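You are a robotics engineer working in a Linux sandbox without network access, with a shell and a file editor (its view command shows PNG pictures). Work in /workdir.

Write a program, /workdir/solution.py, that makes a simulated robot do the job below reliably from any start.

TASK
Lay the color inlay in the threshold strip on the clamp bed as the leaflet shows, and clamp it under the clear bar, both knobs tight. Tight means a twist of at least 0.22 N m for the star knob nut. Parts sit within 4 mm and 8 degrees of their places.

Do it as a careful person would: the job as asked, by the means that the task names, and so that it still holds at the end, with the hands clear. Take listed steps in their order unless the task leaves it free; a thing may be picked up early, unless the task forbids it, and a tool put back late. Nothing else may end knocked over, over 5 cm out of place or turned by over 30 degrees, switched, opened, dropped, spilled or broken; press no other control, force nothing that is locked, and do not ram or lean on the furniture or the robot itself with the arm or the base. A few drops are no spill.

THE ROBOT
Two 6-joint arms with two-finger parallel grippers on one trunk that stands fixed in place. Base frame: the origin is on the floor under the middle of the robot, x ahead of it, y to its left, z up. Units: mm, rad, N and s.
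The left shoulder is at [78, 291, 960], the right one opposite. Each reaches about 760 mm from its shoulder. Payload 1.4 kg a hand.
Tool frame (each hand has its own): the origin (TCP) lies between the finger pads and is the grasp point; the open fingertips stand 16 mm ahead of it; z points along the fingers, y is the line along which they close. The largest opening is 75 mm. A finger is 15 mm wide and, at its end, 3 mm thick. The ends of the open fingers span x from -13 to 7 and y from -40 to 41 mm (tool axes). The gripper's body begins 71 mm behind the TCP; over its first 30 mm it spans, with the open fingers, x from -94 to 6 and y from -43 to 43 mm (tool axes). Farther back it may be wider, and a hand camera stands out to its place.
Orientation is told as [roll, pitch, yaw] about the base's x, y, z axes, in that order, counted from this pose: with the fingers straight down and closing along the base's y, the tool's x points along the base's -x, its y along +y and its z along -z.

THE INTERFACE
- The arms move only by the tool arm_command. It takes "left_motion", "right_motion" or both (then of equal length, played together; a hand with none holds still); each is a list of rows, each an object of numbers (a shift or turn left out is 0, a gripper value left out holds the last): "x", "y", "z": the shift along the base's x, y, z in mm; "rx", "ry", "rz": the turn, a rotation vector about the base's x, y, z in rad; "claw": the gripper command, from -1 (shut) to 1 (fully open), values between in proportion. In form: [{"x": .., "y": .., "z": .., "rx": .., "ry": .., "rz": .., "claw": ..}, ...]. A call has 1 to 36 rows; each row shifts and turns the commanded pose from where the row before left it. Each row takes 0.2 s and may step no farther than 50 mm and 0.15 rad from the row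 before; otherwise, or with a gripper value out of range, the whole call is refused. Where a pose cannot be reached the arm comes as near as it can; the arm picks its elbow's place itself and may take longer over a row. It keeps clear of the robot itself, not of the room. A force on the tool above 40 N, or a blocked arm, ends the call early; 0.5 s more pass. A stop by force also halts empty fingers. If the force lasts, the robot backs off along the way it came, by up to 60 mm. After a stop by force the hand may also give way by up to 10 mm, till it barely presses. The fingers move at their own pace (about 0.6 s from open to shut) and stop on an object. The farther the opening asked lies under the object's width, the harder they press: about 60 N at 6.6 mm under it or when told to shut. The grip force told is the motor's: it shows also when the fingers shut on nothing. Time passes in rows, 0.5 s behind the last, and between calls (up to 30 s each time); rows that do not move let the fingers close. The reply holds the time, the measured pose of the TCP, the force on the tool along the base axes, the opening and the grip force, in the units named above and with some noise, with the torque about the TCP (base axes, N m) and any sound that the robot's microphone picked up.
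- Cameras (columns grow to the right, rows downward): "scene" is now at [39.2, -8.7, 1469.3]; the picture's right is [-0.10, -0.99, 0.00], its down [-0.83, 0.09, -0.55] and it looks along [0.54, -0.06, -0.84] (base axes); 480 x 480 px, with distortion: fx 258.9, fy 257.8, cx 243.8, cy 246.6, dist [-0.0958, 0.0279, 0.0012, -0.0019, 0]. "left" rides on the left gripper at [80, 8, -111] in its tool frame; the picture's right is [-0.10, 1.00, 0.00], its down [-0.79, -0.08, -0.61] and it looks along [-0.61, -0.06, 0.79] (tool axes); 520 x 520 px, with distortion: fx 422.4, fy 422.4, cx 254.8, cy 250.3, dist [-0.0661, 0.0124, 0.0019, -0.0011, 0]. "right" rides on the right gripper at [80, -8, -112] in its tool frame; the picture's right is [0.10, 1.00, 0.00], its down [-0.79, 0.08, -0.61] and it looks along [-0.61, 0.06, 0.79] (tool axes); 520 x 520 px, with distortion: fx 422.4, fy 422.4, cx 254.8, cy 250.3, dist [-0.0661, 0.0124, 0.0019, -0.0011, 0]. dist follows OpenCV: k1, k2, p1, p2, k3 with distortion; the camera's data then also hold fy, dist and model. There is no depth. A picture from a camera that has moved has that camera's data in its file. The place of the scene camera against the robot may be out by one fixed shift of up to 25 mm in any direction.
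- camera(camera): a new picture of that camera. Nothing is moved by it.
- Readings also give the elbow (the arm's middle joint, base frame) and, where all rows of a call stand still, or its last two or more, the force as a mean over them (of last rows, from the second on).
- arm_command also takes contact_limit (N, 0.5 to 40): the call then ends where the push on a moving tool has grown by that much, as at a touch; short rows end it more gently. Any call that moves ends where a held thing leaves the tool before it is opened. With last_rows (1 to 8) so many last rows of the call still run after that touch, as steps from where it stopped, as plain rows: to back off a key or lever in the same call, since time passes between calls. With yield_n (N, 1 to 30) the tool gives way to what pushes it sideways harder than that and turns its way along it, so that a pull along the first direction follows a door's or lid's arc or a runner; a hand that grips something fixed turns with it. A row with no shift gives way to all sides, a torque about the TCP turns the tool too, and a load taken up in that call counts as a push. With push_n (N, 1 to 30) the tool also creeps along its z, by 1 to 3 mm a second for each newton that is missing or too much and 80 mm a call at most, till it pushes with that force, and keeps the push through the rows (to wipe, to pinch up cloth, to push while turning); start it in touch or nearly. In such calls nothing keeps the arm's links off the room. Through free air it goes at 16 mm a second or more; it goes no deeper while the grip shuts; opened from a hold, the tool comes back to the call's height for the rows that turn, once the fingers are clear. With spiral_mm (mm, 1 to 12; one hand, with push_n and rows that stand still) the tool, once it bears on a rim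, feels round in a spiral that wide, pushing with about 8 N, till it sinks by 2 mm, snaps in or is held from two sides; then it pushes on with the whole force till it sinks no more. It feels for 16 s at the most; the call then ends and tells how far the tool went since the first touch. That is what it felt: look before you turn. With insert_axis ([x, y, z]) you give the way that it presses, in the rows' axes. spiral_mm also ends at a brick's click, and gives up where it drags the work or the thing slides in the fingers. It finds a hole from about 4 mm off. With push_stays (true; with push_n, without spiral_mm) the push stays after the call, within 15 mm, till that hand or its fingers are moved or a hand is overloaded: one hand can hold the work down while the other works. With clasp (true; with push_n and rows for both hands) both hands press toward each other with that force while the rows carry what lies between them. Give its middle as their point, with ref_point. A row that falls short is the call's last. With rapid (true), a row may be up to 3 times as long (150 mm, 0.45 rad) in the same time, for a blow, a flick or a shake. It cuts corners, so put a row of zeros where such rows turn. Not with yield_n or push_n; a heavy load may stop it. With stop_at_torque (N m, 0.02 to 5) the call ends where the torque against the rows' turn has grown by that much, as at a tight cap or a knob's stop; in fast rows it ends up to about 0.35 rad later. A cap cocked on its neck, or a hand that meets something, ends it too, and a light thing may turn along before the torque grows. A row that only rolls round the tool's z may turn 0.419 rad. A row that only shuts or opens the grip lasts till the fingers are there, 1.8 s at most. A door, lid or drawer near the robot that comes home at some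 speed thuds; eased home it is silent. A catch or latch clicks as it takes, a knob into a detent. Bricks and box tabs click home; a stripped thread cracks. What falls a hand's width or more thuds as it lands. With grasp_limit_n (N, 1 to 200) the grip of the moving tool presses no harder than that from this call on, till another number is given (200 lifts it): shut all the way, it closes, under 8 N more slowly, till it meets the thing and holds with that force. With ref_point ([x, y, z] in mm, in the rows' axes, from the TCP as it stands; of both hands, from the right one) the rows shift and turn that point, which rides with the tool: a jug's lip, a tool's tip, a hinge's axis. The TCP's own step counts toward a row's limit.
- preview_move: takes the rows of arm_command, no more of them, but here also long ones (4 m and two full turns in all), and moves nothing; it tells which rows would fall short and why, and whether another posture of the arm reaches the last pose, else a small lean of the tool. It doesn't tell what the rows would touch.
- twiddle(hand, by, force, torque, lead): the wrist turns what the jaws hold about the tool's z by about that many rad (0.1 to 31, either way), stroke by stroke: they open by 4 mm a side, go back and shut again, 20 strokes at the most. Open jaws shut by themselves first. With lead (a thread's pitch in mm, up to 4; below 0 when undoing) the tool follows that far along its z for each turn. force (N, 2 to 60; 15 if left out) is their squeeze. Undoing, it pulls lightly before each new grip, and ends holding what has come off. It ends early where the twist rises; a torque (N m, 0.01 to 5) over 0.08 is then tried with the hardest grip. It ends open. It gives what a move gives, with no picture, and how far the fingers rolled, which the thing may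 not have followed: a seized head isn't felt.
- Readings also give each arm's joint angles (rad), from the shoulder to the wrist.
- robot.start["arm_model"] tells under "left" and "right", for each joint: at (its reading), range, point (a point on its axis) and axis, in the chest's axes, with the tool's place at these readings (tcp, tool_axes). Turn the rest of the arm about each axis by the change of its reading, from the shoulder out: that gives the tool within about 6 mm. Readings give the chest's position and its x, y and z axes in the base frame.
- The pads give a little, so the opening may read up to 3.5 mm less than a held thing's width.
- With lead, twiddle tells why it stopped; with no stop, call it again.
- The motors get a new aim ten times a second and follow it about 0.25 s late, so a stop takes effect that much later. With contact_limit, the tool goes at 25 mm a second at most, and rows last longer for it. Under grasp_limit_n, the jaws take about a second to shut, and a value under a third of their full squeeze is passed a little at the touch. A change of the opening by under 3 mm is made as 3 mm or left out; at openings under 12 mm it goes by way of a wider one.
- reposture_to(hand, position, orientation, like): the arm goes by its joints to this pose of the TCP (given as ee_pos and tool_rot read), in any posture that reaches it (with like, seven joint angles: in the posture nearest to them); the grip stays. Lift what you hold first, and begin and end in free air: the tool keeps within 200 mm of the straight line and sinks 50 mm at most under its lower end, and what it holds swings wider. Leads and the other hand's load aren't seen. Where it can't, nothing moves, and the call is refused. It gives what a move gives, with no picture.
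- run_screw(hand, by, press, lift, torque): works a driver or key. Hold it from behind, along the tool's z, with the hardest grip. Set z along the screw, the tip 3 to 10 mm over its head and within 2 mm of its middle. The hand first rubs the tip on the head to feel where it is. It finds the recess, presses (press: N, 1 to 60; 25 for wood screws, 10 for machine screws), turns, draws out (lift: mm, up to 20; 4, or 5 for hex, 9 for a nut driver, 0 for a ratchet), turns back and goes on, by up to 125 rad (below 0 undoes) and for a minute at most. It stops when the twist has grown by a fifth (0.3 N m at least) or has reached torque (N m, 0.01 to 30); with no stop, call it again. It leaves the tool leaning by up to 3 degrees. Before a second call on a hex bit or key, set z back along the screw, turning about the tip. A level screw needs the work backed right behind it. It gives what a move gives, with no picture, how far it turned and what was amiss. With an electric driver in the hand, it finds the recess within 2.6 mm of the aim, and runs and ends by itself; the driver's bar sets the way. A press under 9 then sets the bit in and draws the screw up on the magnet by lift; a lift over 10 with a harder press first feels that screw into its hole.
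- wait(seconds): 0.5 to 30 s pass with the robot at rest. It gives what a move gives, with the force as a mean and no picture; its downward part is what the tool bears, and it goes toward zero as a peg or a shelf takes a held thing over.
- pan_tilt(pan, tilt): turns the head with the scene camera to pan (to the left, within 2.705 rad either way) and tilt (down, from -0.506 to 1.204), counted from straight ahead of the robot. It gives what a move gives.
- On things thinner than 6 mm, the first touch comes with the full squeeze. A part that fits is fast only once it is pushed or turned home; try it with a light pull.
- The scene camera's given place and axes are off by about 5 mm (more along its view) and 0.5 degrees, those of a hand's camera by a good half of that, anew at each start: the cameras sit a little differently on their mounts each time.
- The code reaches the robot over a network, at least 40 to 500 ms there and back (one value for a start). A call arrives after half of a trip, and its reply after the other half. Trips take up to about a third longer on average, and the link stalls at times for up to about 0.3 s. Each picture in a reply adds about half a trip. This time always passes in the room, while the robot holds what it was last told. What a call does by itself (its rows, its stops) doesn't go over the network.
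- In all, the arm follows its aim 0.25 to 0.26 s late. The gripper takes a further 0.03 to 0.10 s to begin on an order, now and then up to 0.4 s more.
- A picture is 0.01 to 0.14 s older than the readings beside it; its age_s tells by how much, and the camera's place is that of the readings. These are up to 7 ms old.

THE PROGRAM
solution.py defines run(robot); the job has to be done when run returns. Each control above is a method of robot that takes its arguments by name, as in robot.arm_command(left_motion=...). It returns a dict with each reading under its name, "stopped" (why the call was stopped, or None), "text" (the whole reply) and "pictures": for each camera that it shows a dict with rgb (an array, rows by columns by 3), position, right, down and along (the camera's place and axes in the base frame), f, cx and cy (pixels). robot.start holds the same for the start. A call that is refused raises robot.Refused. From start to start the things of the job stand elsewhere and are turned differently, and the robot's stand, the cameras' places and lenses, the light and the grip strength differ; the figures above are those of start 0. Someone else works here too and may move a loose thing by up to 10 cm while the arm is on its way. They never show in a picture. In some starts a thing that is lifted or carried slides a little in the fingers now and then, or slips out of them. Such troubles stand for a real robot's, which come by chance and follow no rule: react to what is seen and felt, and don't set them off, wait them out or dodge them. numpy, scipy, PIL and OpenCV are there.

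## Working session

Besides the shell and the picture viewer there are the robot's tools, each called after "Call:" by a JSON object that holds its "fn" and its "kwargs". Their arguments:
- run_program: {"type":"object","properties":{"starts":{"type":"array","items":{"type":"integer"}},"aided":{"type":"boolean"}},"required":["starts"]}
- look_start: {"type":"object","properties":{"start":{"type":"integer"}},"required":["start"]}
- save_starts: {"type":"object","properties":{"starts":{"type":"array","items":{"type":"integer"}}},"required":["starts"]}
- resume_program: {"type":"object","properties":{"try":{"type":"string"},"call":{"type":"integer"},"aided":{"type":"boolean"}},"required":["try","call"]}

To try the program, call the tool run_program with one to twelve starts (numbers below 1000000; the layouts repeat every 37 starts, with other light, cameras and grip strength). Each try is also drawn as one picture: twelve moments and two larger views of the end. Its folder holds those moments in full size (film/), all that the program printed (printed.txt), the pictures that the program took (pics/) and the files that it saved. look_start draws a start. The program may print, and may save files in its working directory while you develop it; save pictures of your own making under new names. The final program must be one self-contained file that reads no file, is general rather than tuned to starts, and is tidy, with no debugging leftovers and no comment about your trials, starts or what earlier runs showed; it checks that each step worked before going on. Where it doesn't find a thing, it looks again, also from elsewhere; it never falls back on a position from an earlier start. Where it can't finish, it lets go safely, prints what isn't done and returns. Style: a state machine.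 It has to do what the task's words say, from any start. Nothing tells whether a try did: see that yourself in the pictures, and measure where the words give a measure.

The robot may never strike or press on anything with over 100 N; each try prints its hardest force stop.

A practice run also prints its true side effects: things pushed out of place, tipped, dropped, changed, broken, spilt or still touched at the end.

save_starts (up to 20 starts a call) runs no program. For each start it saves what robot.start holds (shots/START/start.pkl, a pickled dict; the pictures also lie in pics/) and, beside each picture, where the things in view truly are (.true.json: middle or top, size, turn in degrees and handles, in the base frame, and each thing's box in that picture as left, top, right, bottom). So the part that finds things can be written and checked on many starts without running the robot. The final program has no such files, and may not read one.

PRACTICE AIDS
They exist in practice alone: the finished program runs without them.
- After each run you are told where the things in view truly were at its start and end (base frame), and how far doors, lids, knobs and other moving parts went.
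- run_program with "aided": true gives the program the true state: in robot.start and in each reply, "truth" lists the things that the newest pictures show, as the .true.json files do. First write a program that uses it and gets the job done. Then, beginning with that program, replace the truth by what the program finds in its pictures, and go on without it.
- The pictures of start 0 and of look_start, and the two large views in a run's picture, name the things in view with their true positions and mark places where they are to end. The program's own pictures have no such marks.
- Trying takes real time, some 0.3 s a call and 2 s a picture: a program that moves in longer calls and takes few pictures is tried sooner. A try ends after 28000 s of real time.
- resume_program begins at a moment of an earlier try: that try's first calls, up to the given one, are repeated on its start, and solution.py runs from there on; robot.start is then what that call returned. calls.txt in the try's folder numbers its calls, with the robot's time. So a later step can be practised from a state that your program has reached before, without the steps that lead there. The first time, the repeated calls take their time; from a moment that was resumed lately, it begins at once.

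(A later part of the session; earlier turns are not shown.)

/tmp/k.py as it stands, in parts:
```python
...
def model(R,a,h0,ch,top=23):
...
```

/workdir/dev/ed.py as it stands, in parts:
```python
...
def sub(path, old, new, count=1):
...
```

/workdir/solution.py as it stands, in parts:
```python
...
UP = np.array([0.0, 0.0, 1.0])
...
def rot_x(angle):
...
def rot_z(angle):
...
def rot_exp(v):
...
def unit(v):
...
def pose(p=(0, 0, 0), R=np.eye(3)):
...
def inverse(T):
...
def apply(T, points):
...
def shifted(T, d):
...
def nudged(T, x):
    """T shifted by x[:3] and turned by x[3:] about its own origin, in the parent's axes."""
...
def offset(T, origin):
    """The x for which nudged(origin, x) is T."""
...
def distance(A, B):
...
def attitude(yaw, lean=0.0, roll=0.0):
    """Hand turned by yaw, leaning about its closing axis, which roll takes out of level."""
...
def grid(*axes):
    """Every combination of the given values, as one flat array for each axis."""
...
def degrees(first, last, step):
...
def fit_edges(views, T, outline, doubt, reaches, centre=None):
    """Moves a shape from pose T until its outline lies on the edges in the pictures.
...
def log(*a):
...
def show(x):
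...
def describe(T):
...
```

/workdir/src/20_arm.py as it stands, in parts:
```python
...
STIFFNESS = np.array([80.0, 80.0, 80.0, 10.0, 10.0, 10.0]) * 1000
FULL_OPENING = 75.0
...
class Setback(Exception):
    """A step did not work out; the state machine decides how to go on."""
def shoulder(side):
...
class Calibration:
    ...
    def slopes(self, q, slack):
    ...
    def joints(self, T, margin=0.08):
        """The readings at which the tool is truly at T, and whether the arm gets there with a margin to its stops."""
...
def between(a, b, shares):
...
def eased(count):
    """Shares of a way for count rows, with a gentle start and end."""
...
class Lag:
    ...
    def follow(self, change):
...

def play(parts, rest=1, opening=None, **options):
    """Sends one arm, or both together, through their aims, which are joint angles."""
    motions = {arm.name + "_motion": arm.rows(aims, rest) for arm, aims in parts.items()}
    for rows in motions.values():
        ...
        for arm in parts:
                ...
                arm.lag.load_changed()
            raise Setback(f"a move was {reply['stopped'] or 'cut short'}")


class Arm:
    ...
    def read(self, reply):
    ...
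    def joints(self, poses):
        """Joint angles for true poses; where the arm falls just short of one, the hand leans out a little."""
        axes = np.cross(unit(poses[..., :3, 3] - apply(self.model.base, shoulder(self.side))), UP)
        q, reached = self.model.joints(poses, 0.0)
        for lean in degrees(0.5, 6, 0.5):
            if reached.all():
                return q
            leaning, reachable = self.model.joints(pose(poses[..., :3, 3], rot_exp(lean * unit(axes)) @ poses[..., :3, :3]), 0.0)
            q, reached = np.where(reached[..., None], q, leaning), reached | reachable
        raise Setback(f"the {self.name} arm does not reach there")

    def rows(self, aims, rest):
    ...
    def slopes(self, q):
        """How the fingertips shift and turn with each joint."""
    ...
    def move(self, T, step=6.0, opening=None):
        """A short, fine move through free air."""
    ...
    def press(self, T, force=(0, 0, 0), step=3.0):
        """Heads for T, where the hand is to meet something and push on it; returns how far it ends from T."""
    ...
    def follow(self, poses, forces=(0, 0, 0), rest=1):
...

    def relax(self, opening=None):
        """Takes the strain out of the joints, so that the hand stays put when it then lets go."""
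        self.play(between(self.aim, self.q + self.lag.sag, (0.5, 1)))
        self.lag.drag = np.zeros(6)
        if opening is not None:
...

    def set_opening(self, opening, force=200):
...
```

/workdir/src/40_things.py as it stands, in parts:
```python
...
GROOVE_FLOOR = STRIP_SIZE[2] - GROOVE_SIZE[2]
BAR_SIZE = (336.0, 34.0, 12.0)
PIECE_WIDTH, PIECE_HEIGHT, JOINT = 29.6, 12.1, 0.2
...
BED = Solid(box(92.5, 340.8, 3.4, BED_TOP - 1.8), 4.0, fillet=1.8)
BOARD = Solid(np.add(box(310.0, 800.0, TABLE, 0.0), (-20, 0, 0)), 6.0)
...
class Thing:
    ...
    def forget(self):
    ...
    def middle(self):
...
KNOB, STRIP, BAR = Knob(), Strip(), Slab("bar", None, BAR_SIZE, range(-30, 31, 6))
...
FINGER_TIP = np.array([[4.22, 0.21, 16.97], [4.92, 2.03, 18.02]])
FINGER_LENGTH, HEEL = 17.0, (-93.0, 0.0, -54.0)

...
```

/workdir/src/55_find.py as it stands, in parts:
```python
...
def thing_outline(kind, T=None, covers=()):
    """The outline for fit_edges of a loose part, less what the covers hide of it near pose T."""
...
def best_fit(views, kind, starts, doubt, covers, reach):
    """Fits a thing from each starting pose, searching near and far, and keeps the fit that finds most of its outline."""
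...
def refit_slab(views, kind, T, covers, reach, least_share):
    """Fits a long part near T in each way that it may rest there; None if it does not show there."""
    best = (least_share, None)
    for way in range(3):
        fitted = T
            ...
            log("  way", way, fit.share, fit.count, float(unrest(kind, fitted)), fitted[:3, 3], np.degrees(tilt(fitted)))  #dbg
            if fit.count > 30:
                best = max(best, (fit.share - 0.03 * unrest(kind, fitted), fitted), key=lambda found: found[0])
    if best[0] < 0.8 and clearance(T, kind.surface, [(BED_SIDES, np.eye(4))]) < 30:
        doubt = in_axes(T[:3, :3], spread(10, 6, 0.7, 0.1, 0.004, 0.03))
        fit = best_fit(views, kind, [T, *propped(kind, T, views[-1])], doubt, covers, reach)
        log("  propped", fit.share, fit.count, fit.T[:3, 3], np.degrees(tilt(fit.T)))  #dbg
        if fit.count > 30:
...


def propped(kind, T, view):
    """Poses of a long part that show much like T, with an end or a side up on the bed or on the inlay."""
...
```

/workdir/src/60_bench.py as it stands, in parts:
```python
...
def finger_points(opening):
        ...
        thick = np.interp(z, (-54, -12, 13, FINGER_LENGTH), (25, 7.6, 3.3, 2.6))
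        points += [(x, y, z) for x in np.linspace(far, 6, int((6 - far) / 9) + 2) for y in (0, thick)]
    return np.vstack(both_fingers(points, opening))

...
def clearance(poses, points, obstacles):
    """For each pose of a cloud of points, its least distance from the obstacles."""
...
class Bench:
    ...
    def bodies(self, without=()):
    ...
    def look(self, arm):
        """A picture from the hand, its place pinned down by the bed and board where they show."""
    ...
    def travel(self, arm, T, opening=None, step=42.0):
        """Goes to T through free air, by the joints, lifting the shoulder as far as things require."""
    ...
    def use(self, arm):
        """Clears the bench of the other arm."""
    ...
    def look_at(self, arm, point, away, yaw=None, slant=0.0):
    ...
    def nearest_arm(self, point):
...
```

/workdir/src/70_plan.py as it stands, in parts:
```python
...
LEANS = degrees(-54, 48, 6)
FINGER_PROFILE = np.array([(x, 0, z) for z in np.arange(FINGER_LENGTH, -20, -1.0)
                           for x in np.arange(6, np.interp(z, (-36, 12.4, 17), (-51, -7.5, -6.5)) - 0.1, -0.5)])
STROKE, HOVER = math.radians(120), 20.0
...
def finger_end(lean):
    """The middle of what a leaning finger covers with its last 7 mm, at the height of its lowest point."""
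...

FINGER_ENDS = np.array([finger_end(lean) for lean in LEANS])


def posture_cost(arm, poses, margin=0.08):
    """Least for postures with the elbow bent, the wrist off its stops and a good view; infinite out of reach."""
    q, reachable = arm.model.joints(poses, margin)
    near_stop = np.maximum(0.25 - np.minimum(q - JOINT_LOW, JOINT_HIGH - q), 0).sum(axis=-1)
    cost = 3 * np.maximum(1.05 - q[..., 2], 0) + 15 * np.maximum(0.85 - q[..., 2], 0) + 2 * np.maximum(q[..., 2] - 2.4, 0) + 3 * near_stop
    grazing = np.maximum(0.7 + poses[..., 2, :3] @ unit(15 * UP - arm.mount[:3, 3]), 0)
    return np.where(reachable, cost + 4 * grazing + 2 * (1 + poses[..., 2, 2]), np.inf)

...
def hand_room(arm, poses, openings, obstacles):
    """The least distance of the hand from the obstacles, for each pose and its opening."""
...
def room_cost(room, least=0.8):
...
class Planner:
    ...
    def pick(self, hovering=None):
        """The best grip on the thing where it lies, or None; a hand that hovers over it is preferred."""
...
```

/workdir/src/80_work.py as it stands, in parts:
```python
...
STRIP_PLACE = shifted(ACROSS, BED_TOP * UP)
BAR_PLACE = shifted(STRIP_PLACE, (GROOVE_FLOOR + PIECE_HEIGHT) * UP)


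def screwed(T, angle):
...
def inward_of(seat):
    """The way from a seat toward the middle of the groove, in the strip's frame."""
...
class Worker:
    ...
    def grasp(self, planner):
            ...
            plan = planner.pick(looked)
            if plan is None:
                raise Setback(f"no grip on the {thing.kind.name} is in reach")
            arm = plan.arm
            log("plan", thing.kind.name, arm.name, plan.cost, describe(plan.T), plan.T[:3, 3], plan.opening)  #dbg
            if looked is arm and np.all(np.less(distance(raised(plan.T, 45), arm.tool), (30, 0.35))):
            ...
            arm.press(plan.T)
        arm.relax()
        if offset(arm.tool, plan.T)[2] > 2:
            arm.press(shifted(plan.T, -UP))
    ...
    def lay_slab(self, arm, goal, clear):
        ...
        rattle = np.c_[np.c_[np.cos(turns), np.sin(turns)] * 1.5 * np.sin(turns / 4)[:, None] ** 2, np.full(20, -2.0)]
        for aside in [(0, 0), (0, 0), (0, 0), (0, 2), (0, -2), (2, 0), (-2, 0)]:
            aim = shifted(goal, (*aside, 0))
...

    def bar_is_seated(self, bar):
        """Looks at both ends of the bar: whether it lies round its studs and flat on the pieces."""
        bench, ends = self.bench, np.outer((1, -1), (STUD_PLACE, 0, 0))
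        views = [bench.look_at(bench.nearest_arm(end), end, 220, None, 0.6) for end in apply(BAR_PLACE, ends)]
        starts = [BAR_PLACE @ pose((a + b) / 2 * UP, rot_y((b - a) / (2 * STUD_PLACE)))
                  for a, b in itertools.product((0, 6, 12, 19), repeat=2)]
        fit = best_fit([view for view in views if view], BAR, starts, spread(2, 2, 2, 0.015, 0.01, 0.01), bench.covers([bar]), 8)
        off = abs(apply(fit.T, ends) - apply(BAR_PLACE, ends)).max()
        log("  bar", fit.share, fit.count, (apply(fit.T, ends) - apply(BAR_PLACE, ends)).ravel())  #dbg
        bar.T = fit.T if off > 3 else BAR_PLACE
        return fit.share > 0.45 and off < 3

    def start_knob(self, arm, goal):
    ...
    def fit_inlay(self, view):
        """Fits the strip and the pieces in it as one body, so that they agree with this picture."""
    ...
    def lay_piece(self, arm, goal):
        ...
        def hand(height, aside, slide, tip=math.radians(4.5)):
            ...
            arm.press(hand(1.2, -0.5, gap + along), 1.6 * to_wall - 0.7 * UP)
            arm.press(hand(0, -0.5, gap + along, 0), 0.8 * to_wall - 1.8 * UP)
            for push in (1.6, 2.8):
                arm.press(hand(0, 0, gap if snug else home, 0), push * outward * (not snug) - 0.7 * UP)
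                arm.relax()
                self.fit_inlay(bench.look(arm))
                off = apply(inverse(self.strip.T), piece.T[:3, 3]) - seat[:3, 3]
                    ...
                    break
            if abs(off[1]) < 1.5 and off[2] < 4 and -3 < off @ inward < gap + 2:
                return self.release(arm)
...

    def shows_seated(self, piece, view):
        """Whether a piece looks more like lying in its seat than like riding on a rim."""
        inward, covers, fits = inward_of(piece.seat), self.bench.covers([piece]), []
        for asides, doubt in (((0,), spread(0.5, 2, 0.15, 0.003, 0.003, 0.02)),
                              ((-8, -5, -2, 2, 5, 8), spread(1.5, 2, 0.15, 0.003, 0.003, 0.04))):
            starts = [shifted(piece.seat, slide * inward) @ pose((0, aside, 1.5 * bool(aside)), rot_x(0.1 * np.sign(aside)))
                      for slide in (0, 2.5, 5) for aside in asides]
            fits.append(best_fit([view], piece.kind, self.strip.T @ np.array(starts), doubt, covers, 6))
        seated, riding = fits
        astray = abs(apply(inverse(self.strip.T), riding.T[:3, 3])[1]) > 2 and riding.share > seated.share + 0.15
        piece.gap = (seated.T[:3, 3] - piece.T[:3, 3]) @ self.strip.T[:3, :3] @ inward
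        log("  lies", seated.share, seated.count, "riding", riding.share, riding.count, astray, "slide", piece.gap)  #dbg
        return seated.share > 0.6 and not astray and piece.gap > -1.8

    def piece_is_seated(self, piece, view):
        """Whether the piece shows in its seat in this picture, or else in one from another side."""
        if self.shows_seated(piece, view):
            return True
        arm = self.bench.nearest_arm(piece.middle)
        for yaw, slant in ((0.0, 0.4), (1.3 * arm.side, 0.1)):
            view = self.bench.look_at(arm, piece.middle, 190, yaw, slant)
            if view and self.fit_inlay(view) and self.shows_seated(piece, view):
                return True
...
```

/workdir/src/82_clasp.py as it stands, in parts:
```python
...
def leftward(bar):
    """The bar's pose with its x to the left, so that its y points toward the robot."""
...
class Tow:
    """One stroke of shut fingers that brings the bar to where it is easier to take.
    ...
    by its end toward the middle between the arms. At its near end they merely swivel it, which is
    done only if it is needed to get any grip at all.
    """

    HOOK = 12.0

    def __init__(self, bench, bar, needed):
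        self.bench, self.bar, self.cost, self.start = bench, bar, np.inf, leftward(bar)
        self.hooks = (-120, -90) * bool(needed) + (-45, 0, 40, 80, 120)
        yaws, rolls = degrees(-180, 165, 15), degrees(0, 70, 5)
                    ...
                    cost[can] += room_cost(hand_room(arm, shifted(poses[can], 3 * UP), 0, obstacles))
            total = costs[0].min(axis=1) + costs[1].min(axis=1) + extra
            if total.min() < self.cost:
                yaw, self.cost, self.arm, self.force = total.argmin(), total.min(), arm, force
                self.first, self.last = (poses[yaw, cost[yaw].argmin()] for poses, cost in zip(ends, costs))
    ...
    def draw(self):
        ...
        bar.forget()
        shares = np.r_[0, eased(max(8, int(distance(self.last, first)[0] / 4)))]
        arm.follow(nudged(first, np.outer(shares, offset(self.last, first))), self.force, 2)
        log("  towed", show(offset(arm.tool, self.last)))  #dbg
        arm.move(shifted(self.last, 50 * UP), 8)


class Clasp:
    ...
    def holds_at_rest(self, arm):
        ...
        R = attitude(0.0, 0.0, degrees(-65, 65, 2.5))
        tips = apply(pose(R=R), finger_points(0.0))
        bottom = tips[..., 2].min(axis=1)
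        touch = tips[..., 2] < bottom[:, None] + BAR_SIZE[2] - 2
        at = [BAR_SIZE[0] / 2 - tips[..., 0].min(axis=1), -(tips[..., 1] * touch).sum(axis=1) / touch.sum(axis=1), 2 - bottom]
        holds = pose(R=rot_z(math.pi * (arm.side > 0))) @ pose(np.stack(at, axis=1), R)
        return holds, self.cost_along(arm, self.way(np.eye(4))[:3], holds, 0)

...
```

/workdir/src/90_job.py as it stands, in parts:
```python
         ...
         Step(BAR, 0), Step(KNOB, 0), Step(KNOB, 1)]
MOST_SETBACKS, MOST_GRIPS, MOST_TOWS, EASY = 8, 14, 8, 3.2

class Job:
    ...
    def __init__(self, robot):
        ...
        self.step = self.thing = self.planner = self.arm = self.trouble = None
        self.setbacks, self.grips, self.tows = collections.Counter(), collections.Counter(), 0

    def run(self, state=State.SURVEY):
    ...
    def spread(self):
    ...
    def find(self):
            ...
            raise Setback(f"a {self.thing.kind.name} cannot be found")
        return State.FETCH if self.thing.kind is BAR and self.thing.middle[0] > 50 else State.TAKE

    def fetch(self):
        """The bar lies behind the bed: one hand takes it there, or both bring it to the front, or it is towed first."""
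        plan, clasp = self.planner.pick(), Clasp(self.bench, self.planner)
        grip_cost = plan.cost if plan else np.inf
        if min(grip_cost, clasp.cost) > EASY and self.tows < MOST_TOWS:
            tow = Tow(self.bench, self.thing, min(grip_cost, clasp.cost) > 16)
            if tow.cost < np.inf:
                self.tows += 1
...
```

```bash
cd /workdir && cat > /tmp/e2.py <<'EOF'
exec(open('dev/ed.py').read())
# arm
sub('src/20_arm.py','''        for lean in degrees(0.5, 6, 0.5):
            if reached.all():
                return q
            leaning, reachable = self.model.joints(pose(poses[..., :3, 3], rot_exp(lean * unit(axes)) @ poses[..., :3, :3]), 0.0)
            q, reached = np.where(reached[..., None], q, leaning), reached | reachable
        raise Setback(f"the {self.name} arm does not reach there")
''','''        for lean in degrees(0.5, 6, 0.5) * (not reached.all()):
            leaning, reachable = self.model.joints(pose(poses[..., :3, 3], rot_exp(lean * axes) @ poses[..., :3, :3]), 0.0)
            q, reached = np.where(reached[..., None], q, leaning), reached | reachable
            if reached.all():
                return q
        raise Setback(f"the {self.name} arm does not reach there")
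''') if 0 else None
sub('src/20_arm.py','''        axes = np.cross(unit(poses[..., :3, 3] - apply(self.model.base, shoulder(self.side))), UP)
        q, reached = self.model.joints(poses, 0.0)
        for lean in degrees(0.5, 6, 0.5):
            if reached.all():
                return q
            leaning, reachable = self.model.joints(pose(poses[..., :3, 3], rot_exp(lean * unit(axes)) @ poses[..., :3, :3]), 0.0)
            q, reached = np.where(reached[..., None], q, leaning), reached | reachable
''','''        places, q, reached = poses[..., :3, 3], 0.0, np.zeros(poses.shape[:-2], bool)
        axes = unit(np.cross(places - apply(self.model.base, shoulder(self.side)), UP))
        for lean in degrees(0, 6, 0.5):
            leaning, reachable = self.model.joints(pose(places, rot_exp(lean * axes) @ poses[..., :3, :3]), 0.0)
            q, reached = np.where(reached[..., None], q, leaning), reached | reachable
            if reached.all():
                return q
''')
sub('src/20_arm.py','''    def relax(self, opening=None):
        """Takes the strain out of the joints, so that the hand stays put when it then lets go."""
        self.play(between(self.aim, self.q + self.lag.sag, (0.5, 1)))
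''','''    def relax(self, opening=None, down=0.0):
        """Takes all strain but a downward force out of the joints, so that the hand stays put when it then lets go."""
        aim = self.q + self.lag.sag - down * self.slopes(self.q)[:, 2] / STIFFNESS
        self.play(between(self.aim, aim, (0.5, 1)))
''')
sub('src/20_arm.py','''def play(parts, rest=1, opening=None, **options):
    """Sends one arm, or both together, through their aims, which are joint angles."""
''','''class Stopped(Setback):
    """The robot ended a move early."""


def play(parts, rest=1, opening=None, **options):
    """Sends one arm, or both together, through their aims, which are joint angles."""
''')
sub('src/20_arm.py','''            raise Setback(f"a move was {reply''','''            raise Stopped(f"a move was {reply''')
# release and seating
sub('src/80_work.py','''        arm.relax()
        arm.set_opening(arm.opening + 11''','''        arm.relax(down=KEPT_DOWN * bool(arm.held))
        arm.set_opening(arm.opening + 11''')
sub('src/80_work.py','''BAR_PLACE = shifted(STRIP_PLACE, (GROOVE_FLOOR + PIECE_HEIGHT) * UP)
''','''BAR_PLACE = shifted(STRIP_PLACE, (GROOVE_FLOOR + PIECE_HEIGHT) * UP)
KEPT_DOWN = 1.3
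''')
sub('src/80_work.py','''            arm.press(hand(0, -0.5, gap + along, 0), 0.8 * to_wall - 1.8 * UP)
            for push in (1.6, 2.8):
                arm.press(hand(0, 0, gap if snug else home, 0), push * outward * (not snug) - 0.7 * UP)
                arm.relax()
''','''            if snug:
                arm.press(hand(0.4, -0.5, gap + along, math.radians(1)), 1.7 * to_wall - UP)
            arm.press(hand(0, -0.5, gap + along, 0), 0.8 * to_wall - 1.8 * UP)
            for push in (1.6, 2.8):
                arm.press(hand(0, 0, gap if snug else home, 0), push * outward * (not snug) - UP)
                arm.relax(down=KEPT_DOWN)
''')
sub('src/80_work.py','''off[2] < 4 and''','''off[2] < 3 and''')
s=open('src/80_work.py').read()
i=s.index('    def shows_seated(')
s=s[:i]+'''    def shows_seated(self, piece, view):
        """Whether a piece looks like lying in its seat, and no more like riding on either rim."""
        inward, covers, fits = inward_of(piece.seat), self.bench.covers([piece]), []
        seat, doubt = self.strip.T @ piece.seat, spread(0.4, 2, 0.15, 0.003, 0.003, 0.02)
        for side, slide, aside in [*itertools.product([0], (0, 2.5, 5), [0]), *itertools.product((1, -1), (0, 4), (1.2, 3, 5, 8))]:
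            T = self.strip.T @ shifted(piece.seat, slide * inward) @ pose((0, side * aside, 1.5 * abs(side)), rot_x(0.1 * side))
            fit = fit_edges([view], T, thing_outline(piece.kind, T, covers), doubt, (3, 2, 2))
            aside = apply(inverse(seat), fit.T[:3, 3])[1]
            possible = side * aside > 0.3 if side else abs(aside) < 1.2
            fits.append((fit.count * fit.share * possible, fit))
        (worth, seated), (riding, _) = (max(some, key=lambda found: found[0]) for some in (fits[:3], fits[3:]))
        piece.gap = (seated.T[:3, 3] - seat[:3, 3]) @ self.strip.T[:3, :3] @ inward
        log("  lies", seated.share, seated.count, "ratio", riding / (worth + 1e-6), "slide", piece.gap)  #dbg
        return seated.share > 0.6 and riding < 1.22 * worth and piece.gap > -1.8

    def piece_is_seated(self, piece, view):
        """Whether the piece shows in its seat in this picture, or else in one from the front, where riding shows best."""
        if self.shows_seated(piece, view):
            return True
        view = self.bench.look_at(self.bench.nearest_arm(piece.middle), piece.middle, 190, 0.0, 0.55)
        return bool(view and self.fit_inlay(view) and self.shows_seated(piece, view))
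'''
open('src/80_work.py','w').write(s)
# bar
sub('src/80_work.py','''    def bar_is_seated(self, bar):
        """Looks at both ends of the bar: whether it lies round its studs and flat on the pieces."""
''','''    def tamp(self, point, force, drag=None):
        """Presses down on a point with shut fingers, which may then drag it along. Returns how far above it they bore."""
        bench, ways = self.bench, []
        R = attitude(*grid(degrees(-180, 165, 15), degrees(-42, 42, 14), degrees(-45, 45, 15)))
        poses = pose(point - fingertips(R, 1.0), R)
        for arm in bench.arms:
            cost = np.maximum(posture_cost(arm, poses), posture_cost(arm, shifted(poses, 45 * UP)))
            cost += room_cost(hand_room(arm, shifted(poses, 5 * UP), 0, bench.obstacles()))
            ways.append((cost.min(), arm, poses[cost.argmin()]))
        cost, arm, T = min(ways, key=lambda way: way[0])
        if not np.isfinite(cost):
            raise Setback("no finger reaches there")
        bench.use(arm)
        bench.travel(arm, shifted(T, 45 * UP), FULL_OPENING)
        bench.look(arm)
        arm.set_opening(0, 30)
        arm.move(shifted(T, 24 * UP))
        height = arm.press(T, -force * UP)[2]
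        if drag is not None:
            arm.press(shifted(T, drag), -force * UP)
        arm.relax()
        arm.move(shifted(arm.tool, 40 * UP), 8)
        arm.play([], 3, FULL_OPENING)
        log("  tamped", point, describe(T), height)  #dbg
        return height

    def drag_clear(self, thing):
        """Draws a thing that no grip can get round into the open."""
        ways = 25 * rot_z(degrees(0, 330, 30))[:, :, 0]
        obstacles = [(BED, np.eye(4)), *self.bench.bodies([thing])]
        room = clearance(shifted(thing.T, ways + 2 * UP), thing.kind.surface, obstacles) - 0.05 * ways[:, 0]
        top = apply(thing.T, thing.kind.crowns[(thing.kind.rests[:, 2] @ thing.T[2, :3]).argmax()])
        self.tamp(top, 6 if thing.kind.long else 2, ways[room.argmax()])
        thing.forget()

    def bar_is_seated(self, bar):
        """Whether the bar lies round its studs and flat on the pieces, by a look at both ends, and if in doubt by feel."""
''')
sub('src/80_work.py','''        views = [bench.look_at(bench.nearest_arm(end), end, 220, None, 0.6) for end in apply(BAR_PLACE, ends)]
''','''        views = [bench.look_at(bench.nearest_arm(end), end, 220, None, 0.6) for end in apply(BAR_PLACE, ends)]
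        views, covers = [view for view in views if view], bench.covers([bar])
''')
sub('src/80_work.py','''        fit = best_fit([view for view in views if view], BAR, starts, spread(2, 2, 2, 0.015, 0.01, 0.01), bench.covers([bar]), 8)
''','''        fit = best_fit(views, BAR, starts, spread(2, 2, 2, 0.015, 0.01, 0.01), covers, 8)
''')
sub('src/80_work.py','''        bar.T = fit.T if off > 3 else BAR_PLACE
        return fit.share > 0.45 and off < 3
''','''        seated = fit.share > 0.45 and off < 2.5
        if not seated and best_fit(views, BAR, [BAR_PLACE], spread(1, 1, 1, 0.003, 0.003, 0.003), covers, 3).share > 0.25:
            seated = all([-6 < self.tamp(point, 3) < 2.5 for point in apply(BAR_PLACE, 0.7 * ends + BAR_SIZE[2] * UP)])
        bar.T = BAR_PLACE if seated else fit.T
        return seated
''')
sub('src/80_work.py','''[(0, 0), (0, 0), (0, 0), (0, 2), (0, -2), (2, 0), (-2, 0)]''','''[(0, 0), (0, 0), (0, 3), (0, -3), (2, 0), (-2, 0), (0, 6), (0, -6)]''')
sub('src/70_plan.py','''FINGER_ENDS = np.array([finger_end(lean) for lean in LEANS])
''','''FINGER_ENDS = np.array([finger_end(lean) for lean in LEANS])


def fingertips(R, depth):
    """For each attitude of the shut fingers: the middle of their last few mm, at the height of their lowest point."""
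    tips = apply(pose(R=R), finger_points(0.0))
    bottom = tips[..., 2:].min(axis=1)
    touch = tips[..., 2:] < bottom[:, None] + depth
    return np.c_[(tips[..., :2] * touch).sum(axis=1) / touch.sum(axis=1), bottom]
''')
sub('src/82_clasp.py','''        tips = apply(pose(R=R), finger_points(0.0))
        bottom = tips[..., 2].min(axis=1)
        touch = tips[..., 2] < bottom[:, None] + BAR_SIZE[2] - 2
        at = [BAR_SIZE[0] / 2 - tips[..., 0].min(axis=1), -(tips[..., 1] * touch).sum(axis=1) / touch.sum(axis=1), 2 - bottom]
        holds = pose(R=rot_z(math.pi * (arm.side > 0))) @ pose(np.stack(at, axis=1), R)
''','''        at = (BAR_SIZE[0] / 2 + FINGER_EDGE, 0, 2) - fingertips(R, BAR_SIZE[2] - 2) * (0, 1, 1)
        holds = pose(R=rot_z(math.pi * (arm.side > 0))) @ pose(at, R)
''')
sub('src/40_things.py','''FINGER_LENGTH, HEEL = 17.0, (-93.0, 0.0, -54.0)''','''FINGER_LENGTH, FINGER_EDGE, HEEL = 17.0, 6.0, (-93.0, 0.0, -54.0)''')
sub('src/60_bench.py','''np.linspace(far, 6, int((6 - far) / 9) + 2)''','''np.linspace(far, FINGER_EDGE, int((FINGER_EDGE - far) / 9) + 2)''')
sub('src/70_plan.py','''np.arange(6, np.interp''','''np.arange(FINGER_EDGE, np.interp''')
# refit_slab
sub('src/55_find.py','''    best = (least_share, None)
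    for way in range(3):''','''    best, covers = (least_share, None), [*covers, (BOARD, pose(-2 * UP))]
    for way in range(3):''')
sub('src/55_find.py','''            if fit.count > 30:
                best = max(best, (fit.share - 0.03''','''            if fit.count > 22:
                best = max(best, (fit.share - 0.03''')
sub('src/55_find.py','''        fit = best_fit(views, kind, [T, *propped(kind, T, views[-1])], doubt, covers, reach)
''','''        fits = [best_fit(views, kind, [start], doubt, covers, reach) for start in (T, *propped(kind, T, views[-1]))]
        fit = max(fits, key=lambda fit: fit.count * fit.share * (clearance(fit.T, kind.rim, covers) > -3))
''')
# tow
sub('src/82_clasp.py','''    done only if it is needed to get any grip at all.
    """

    HOOK = 12.0

    def __init__(self, bench, bar, needed):
        self.bench, self.bar, self.cost, self.start = bench, bar, np.inf, leftward(bar)
''','''    done only if it is needed to get any grip at all. Where earlier strokes have jammed is avoided.
    """

    HOOK = 12.0

    def __init__(self, bench, bar, needed, jams):
        self.bench, self.bar, self.cost, self.start, self.jams = bench, bar, np.inf, leftward(bar), jams
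''')
sub('src/82_clasp.py','''            total = costs[0].min(axis=1) + costs[1].min(axis=1) + extra
''','''            total = costs[0].min(axis=1) + costs[1].min(axis=1) + extra
            total += 8 * sum(np.linalg.norm(jam - first) < 45 for jam in jams)
''')
sub('src/82_clasp.py','''        shares = np.r_[0, eased(max(8, int(distance(self.last, first)[0] / 4)))]
        arm.follow(nudged(first, np.outer(shares, offset(self.last, first))), self.force, 2)
        log("  towed", show(offset(arm.tool, self.last)))  #dbg
        arm.move(shifted(self.last, 50 * UP), 8)
''','''        stroke = offset(self.last, first)
        way, length = unit(stroke[:3] * (1, 1, 0)), np.linalg.norm(stroke[:2])
        most_lag = 7 + 15 * abs(way[1])
        for T in nudged(first, np.outer(np.linspace(0, 1, 2 + int(1.3 * length / most_lag))[1:], stroke)):
            if arm.press(T, self.force, 4)[:3] @ way < -most_lag:
                self.jams.append(apply(arm.tool, FINGER_LENGTH * UP))
                break
        log("  towed", show(offset(arm.tool, self.last)), self.jams)  #dbg
        arm.relax()
        arm.move(shifted(arm.tool, 50 * UP - 6 * way), 8)
''')
sub('src/90_job.py','''MOST_TOWS, EASY = 8, 14, 8, 3.2''','''MOST_TOWS, EASY = 8, 14, 10, 6.0''')
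sub('src/90_job.py','''        self.setbacks, self.grips, self.tows = collections.Counter(), collections.Counter(), 0
''','''        self.setbacks, self.grips, self.tows, self.jams = collections.Counter(), collections.Counter(), 0, []
''')
sub('src/90_job.py','''        return State.FETCH if self.thing.kind is BAR and self.thing.middle[0] > 50 else State.TAKE

    def fetch(self):
        """The bar lies behind the bed: one hand takes it there, or both bring it to the front, or it is towed first."""
        plan, clasp = self.planner.pick(), Clasp(self.bench, self.planner)
        grip_cost = plan.cost if plan else np.inf
        if min(grip_cost, clasp.cost) > EASY and self.tows < MOST_TOWS:
            tow = Tow(self.bench, self.thing, min(grip_cost, clasp.cost) > 16)
''','''        return State.FETCH if self.thing.kind is BAR else State.TAKE

    def fetch(self):
        """One hand takes the bar where it lies, or both bring it to the front; from far behind the bed it is towed first."""
        plan, behind = self.planner.pick(), self.thing.middle[0] > 50
        if plan and not behind:
            return State.TAKE
        grip_cost, clasp = plan.cost if plan else np.inf, Clasp(self.bench, self.planner)
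        if behind and min(grip_cost, clasp.cost) > EASY + 3 * len(self.jams) and self.tows < MOST_TOWS:
            tow = Tow(self.bench, self.thing, min(grip_cost, clasp.cost) > 16, self.jams)
''')
sub('src/80_work.py','''            if plan is None:
                raise Setback(f"no grip''','''            if plan is None:
                if not thing.laid:
                    self.drag_clear(thing)
                raise Setback(f"no grip''')
EOF
python3 /tmp/e2.py && dev/build.sh && python3 dev/lint.py solution.py u
```

```text
2769 solution.py
unknown attribute model __dict__ 2755
unknown attribute lag __dict__ 2755
unknown attribute model __dict__ 2746
unknown attribute lag __dict__ 2746
unknown attribute model __dict__ 2755
unknown attribute lag __dict__ 2755
unknown attribute model __dict__ 2746
unknown attribute lag __dict__ 2746
unused restore
unused def restore
unused def choose
unused def inspect
unused def find
unused def fetch
unused def lay
unused def check
unused def tighten
unused def recover
unused def retire
unused local outside in alike
```

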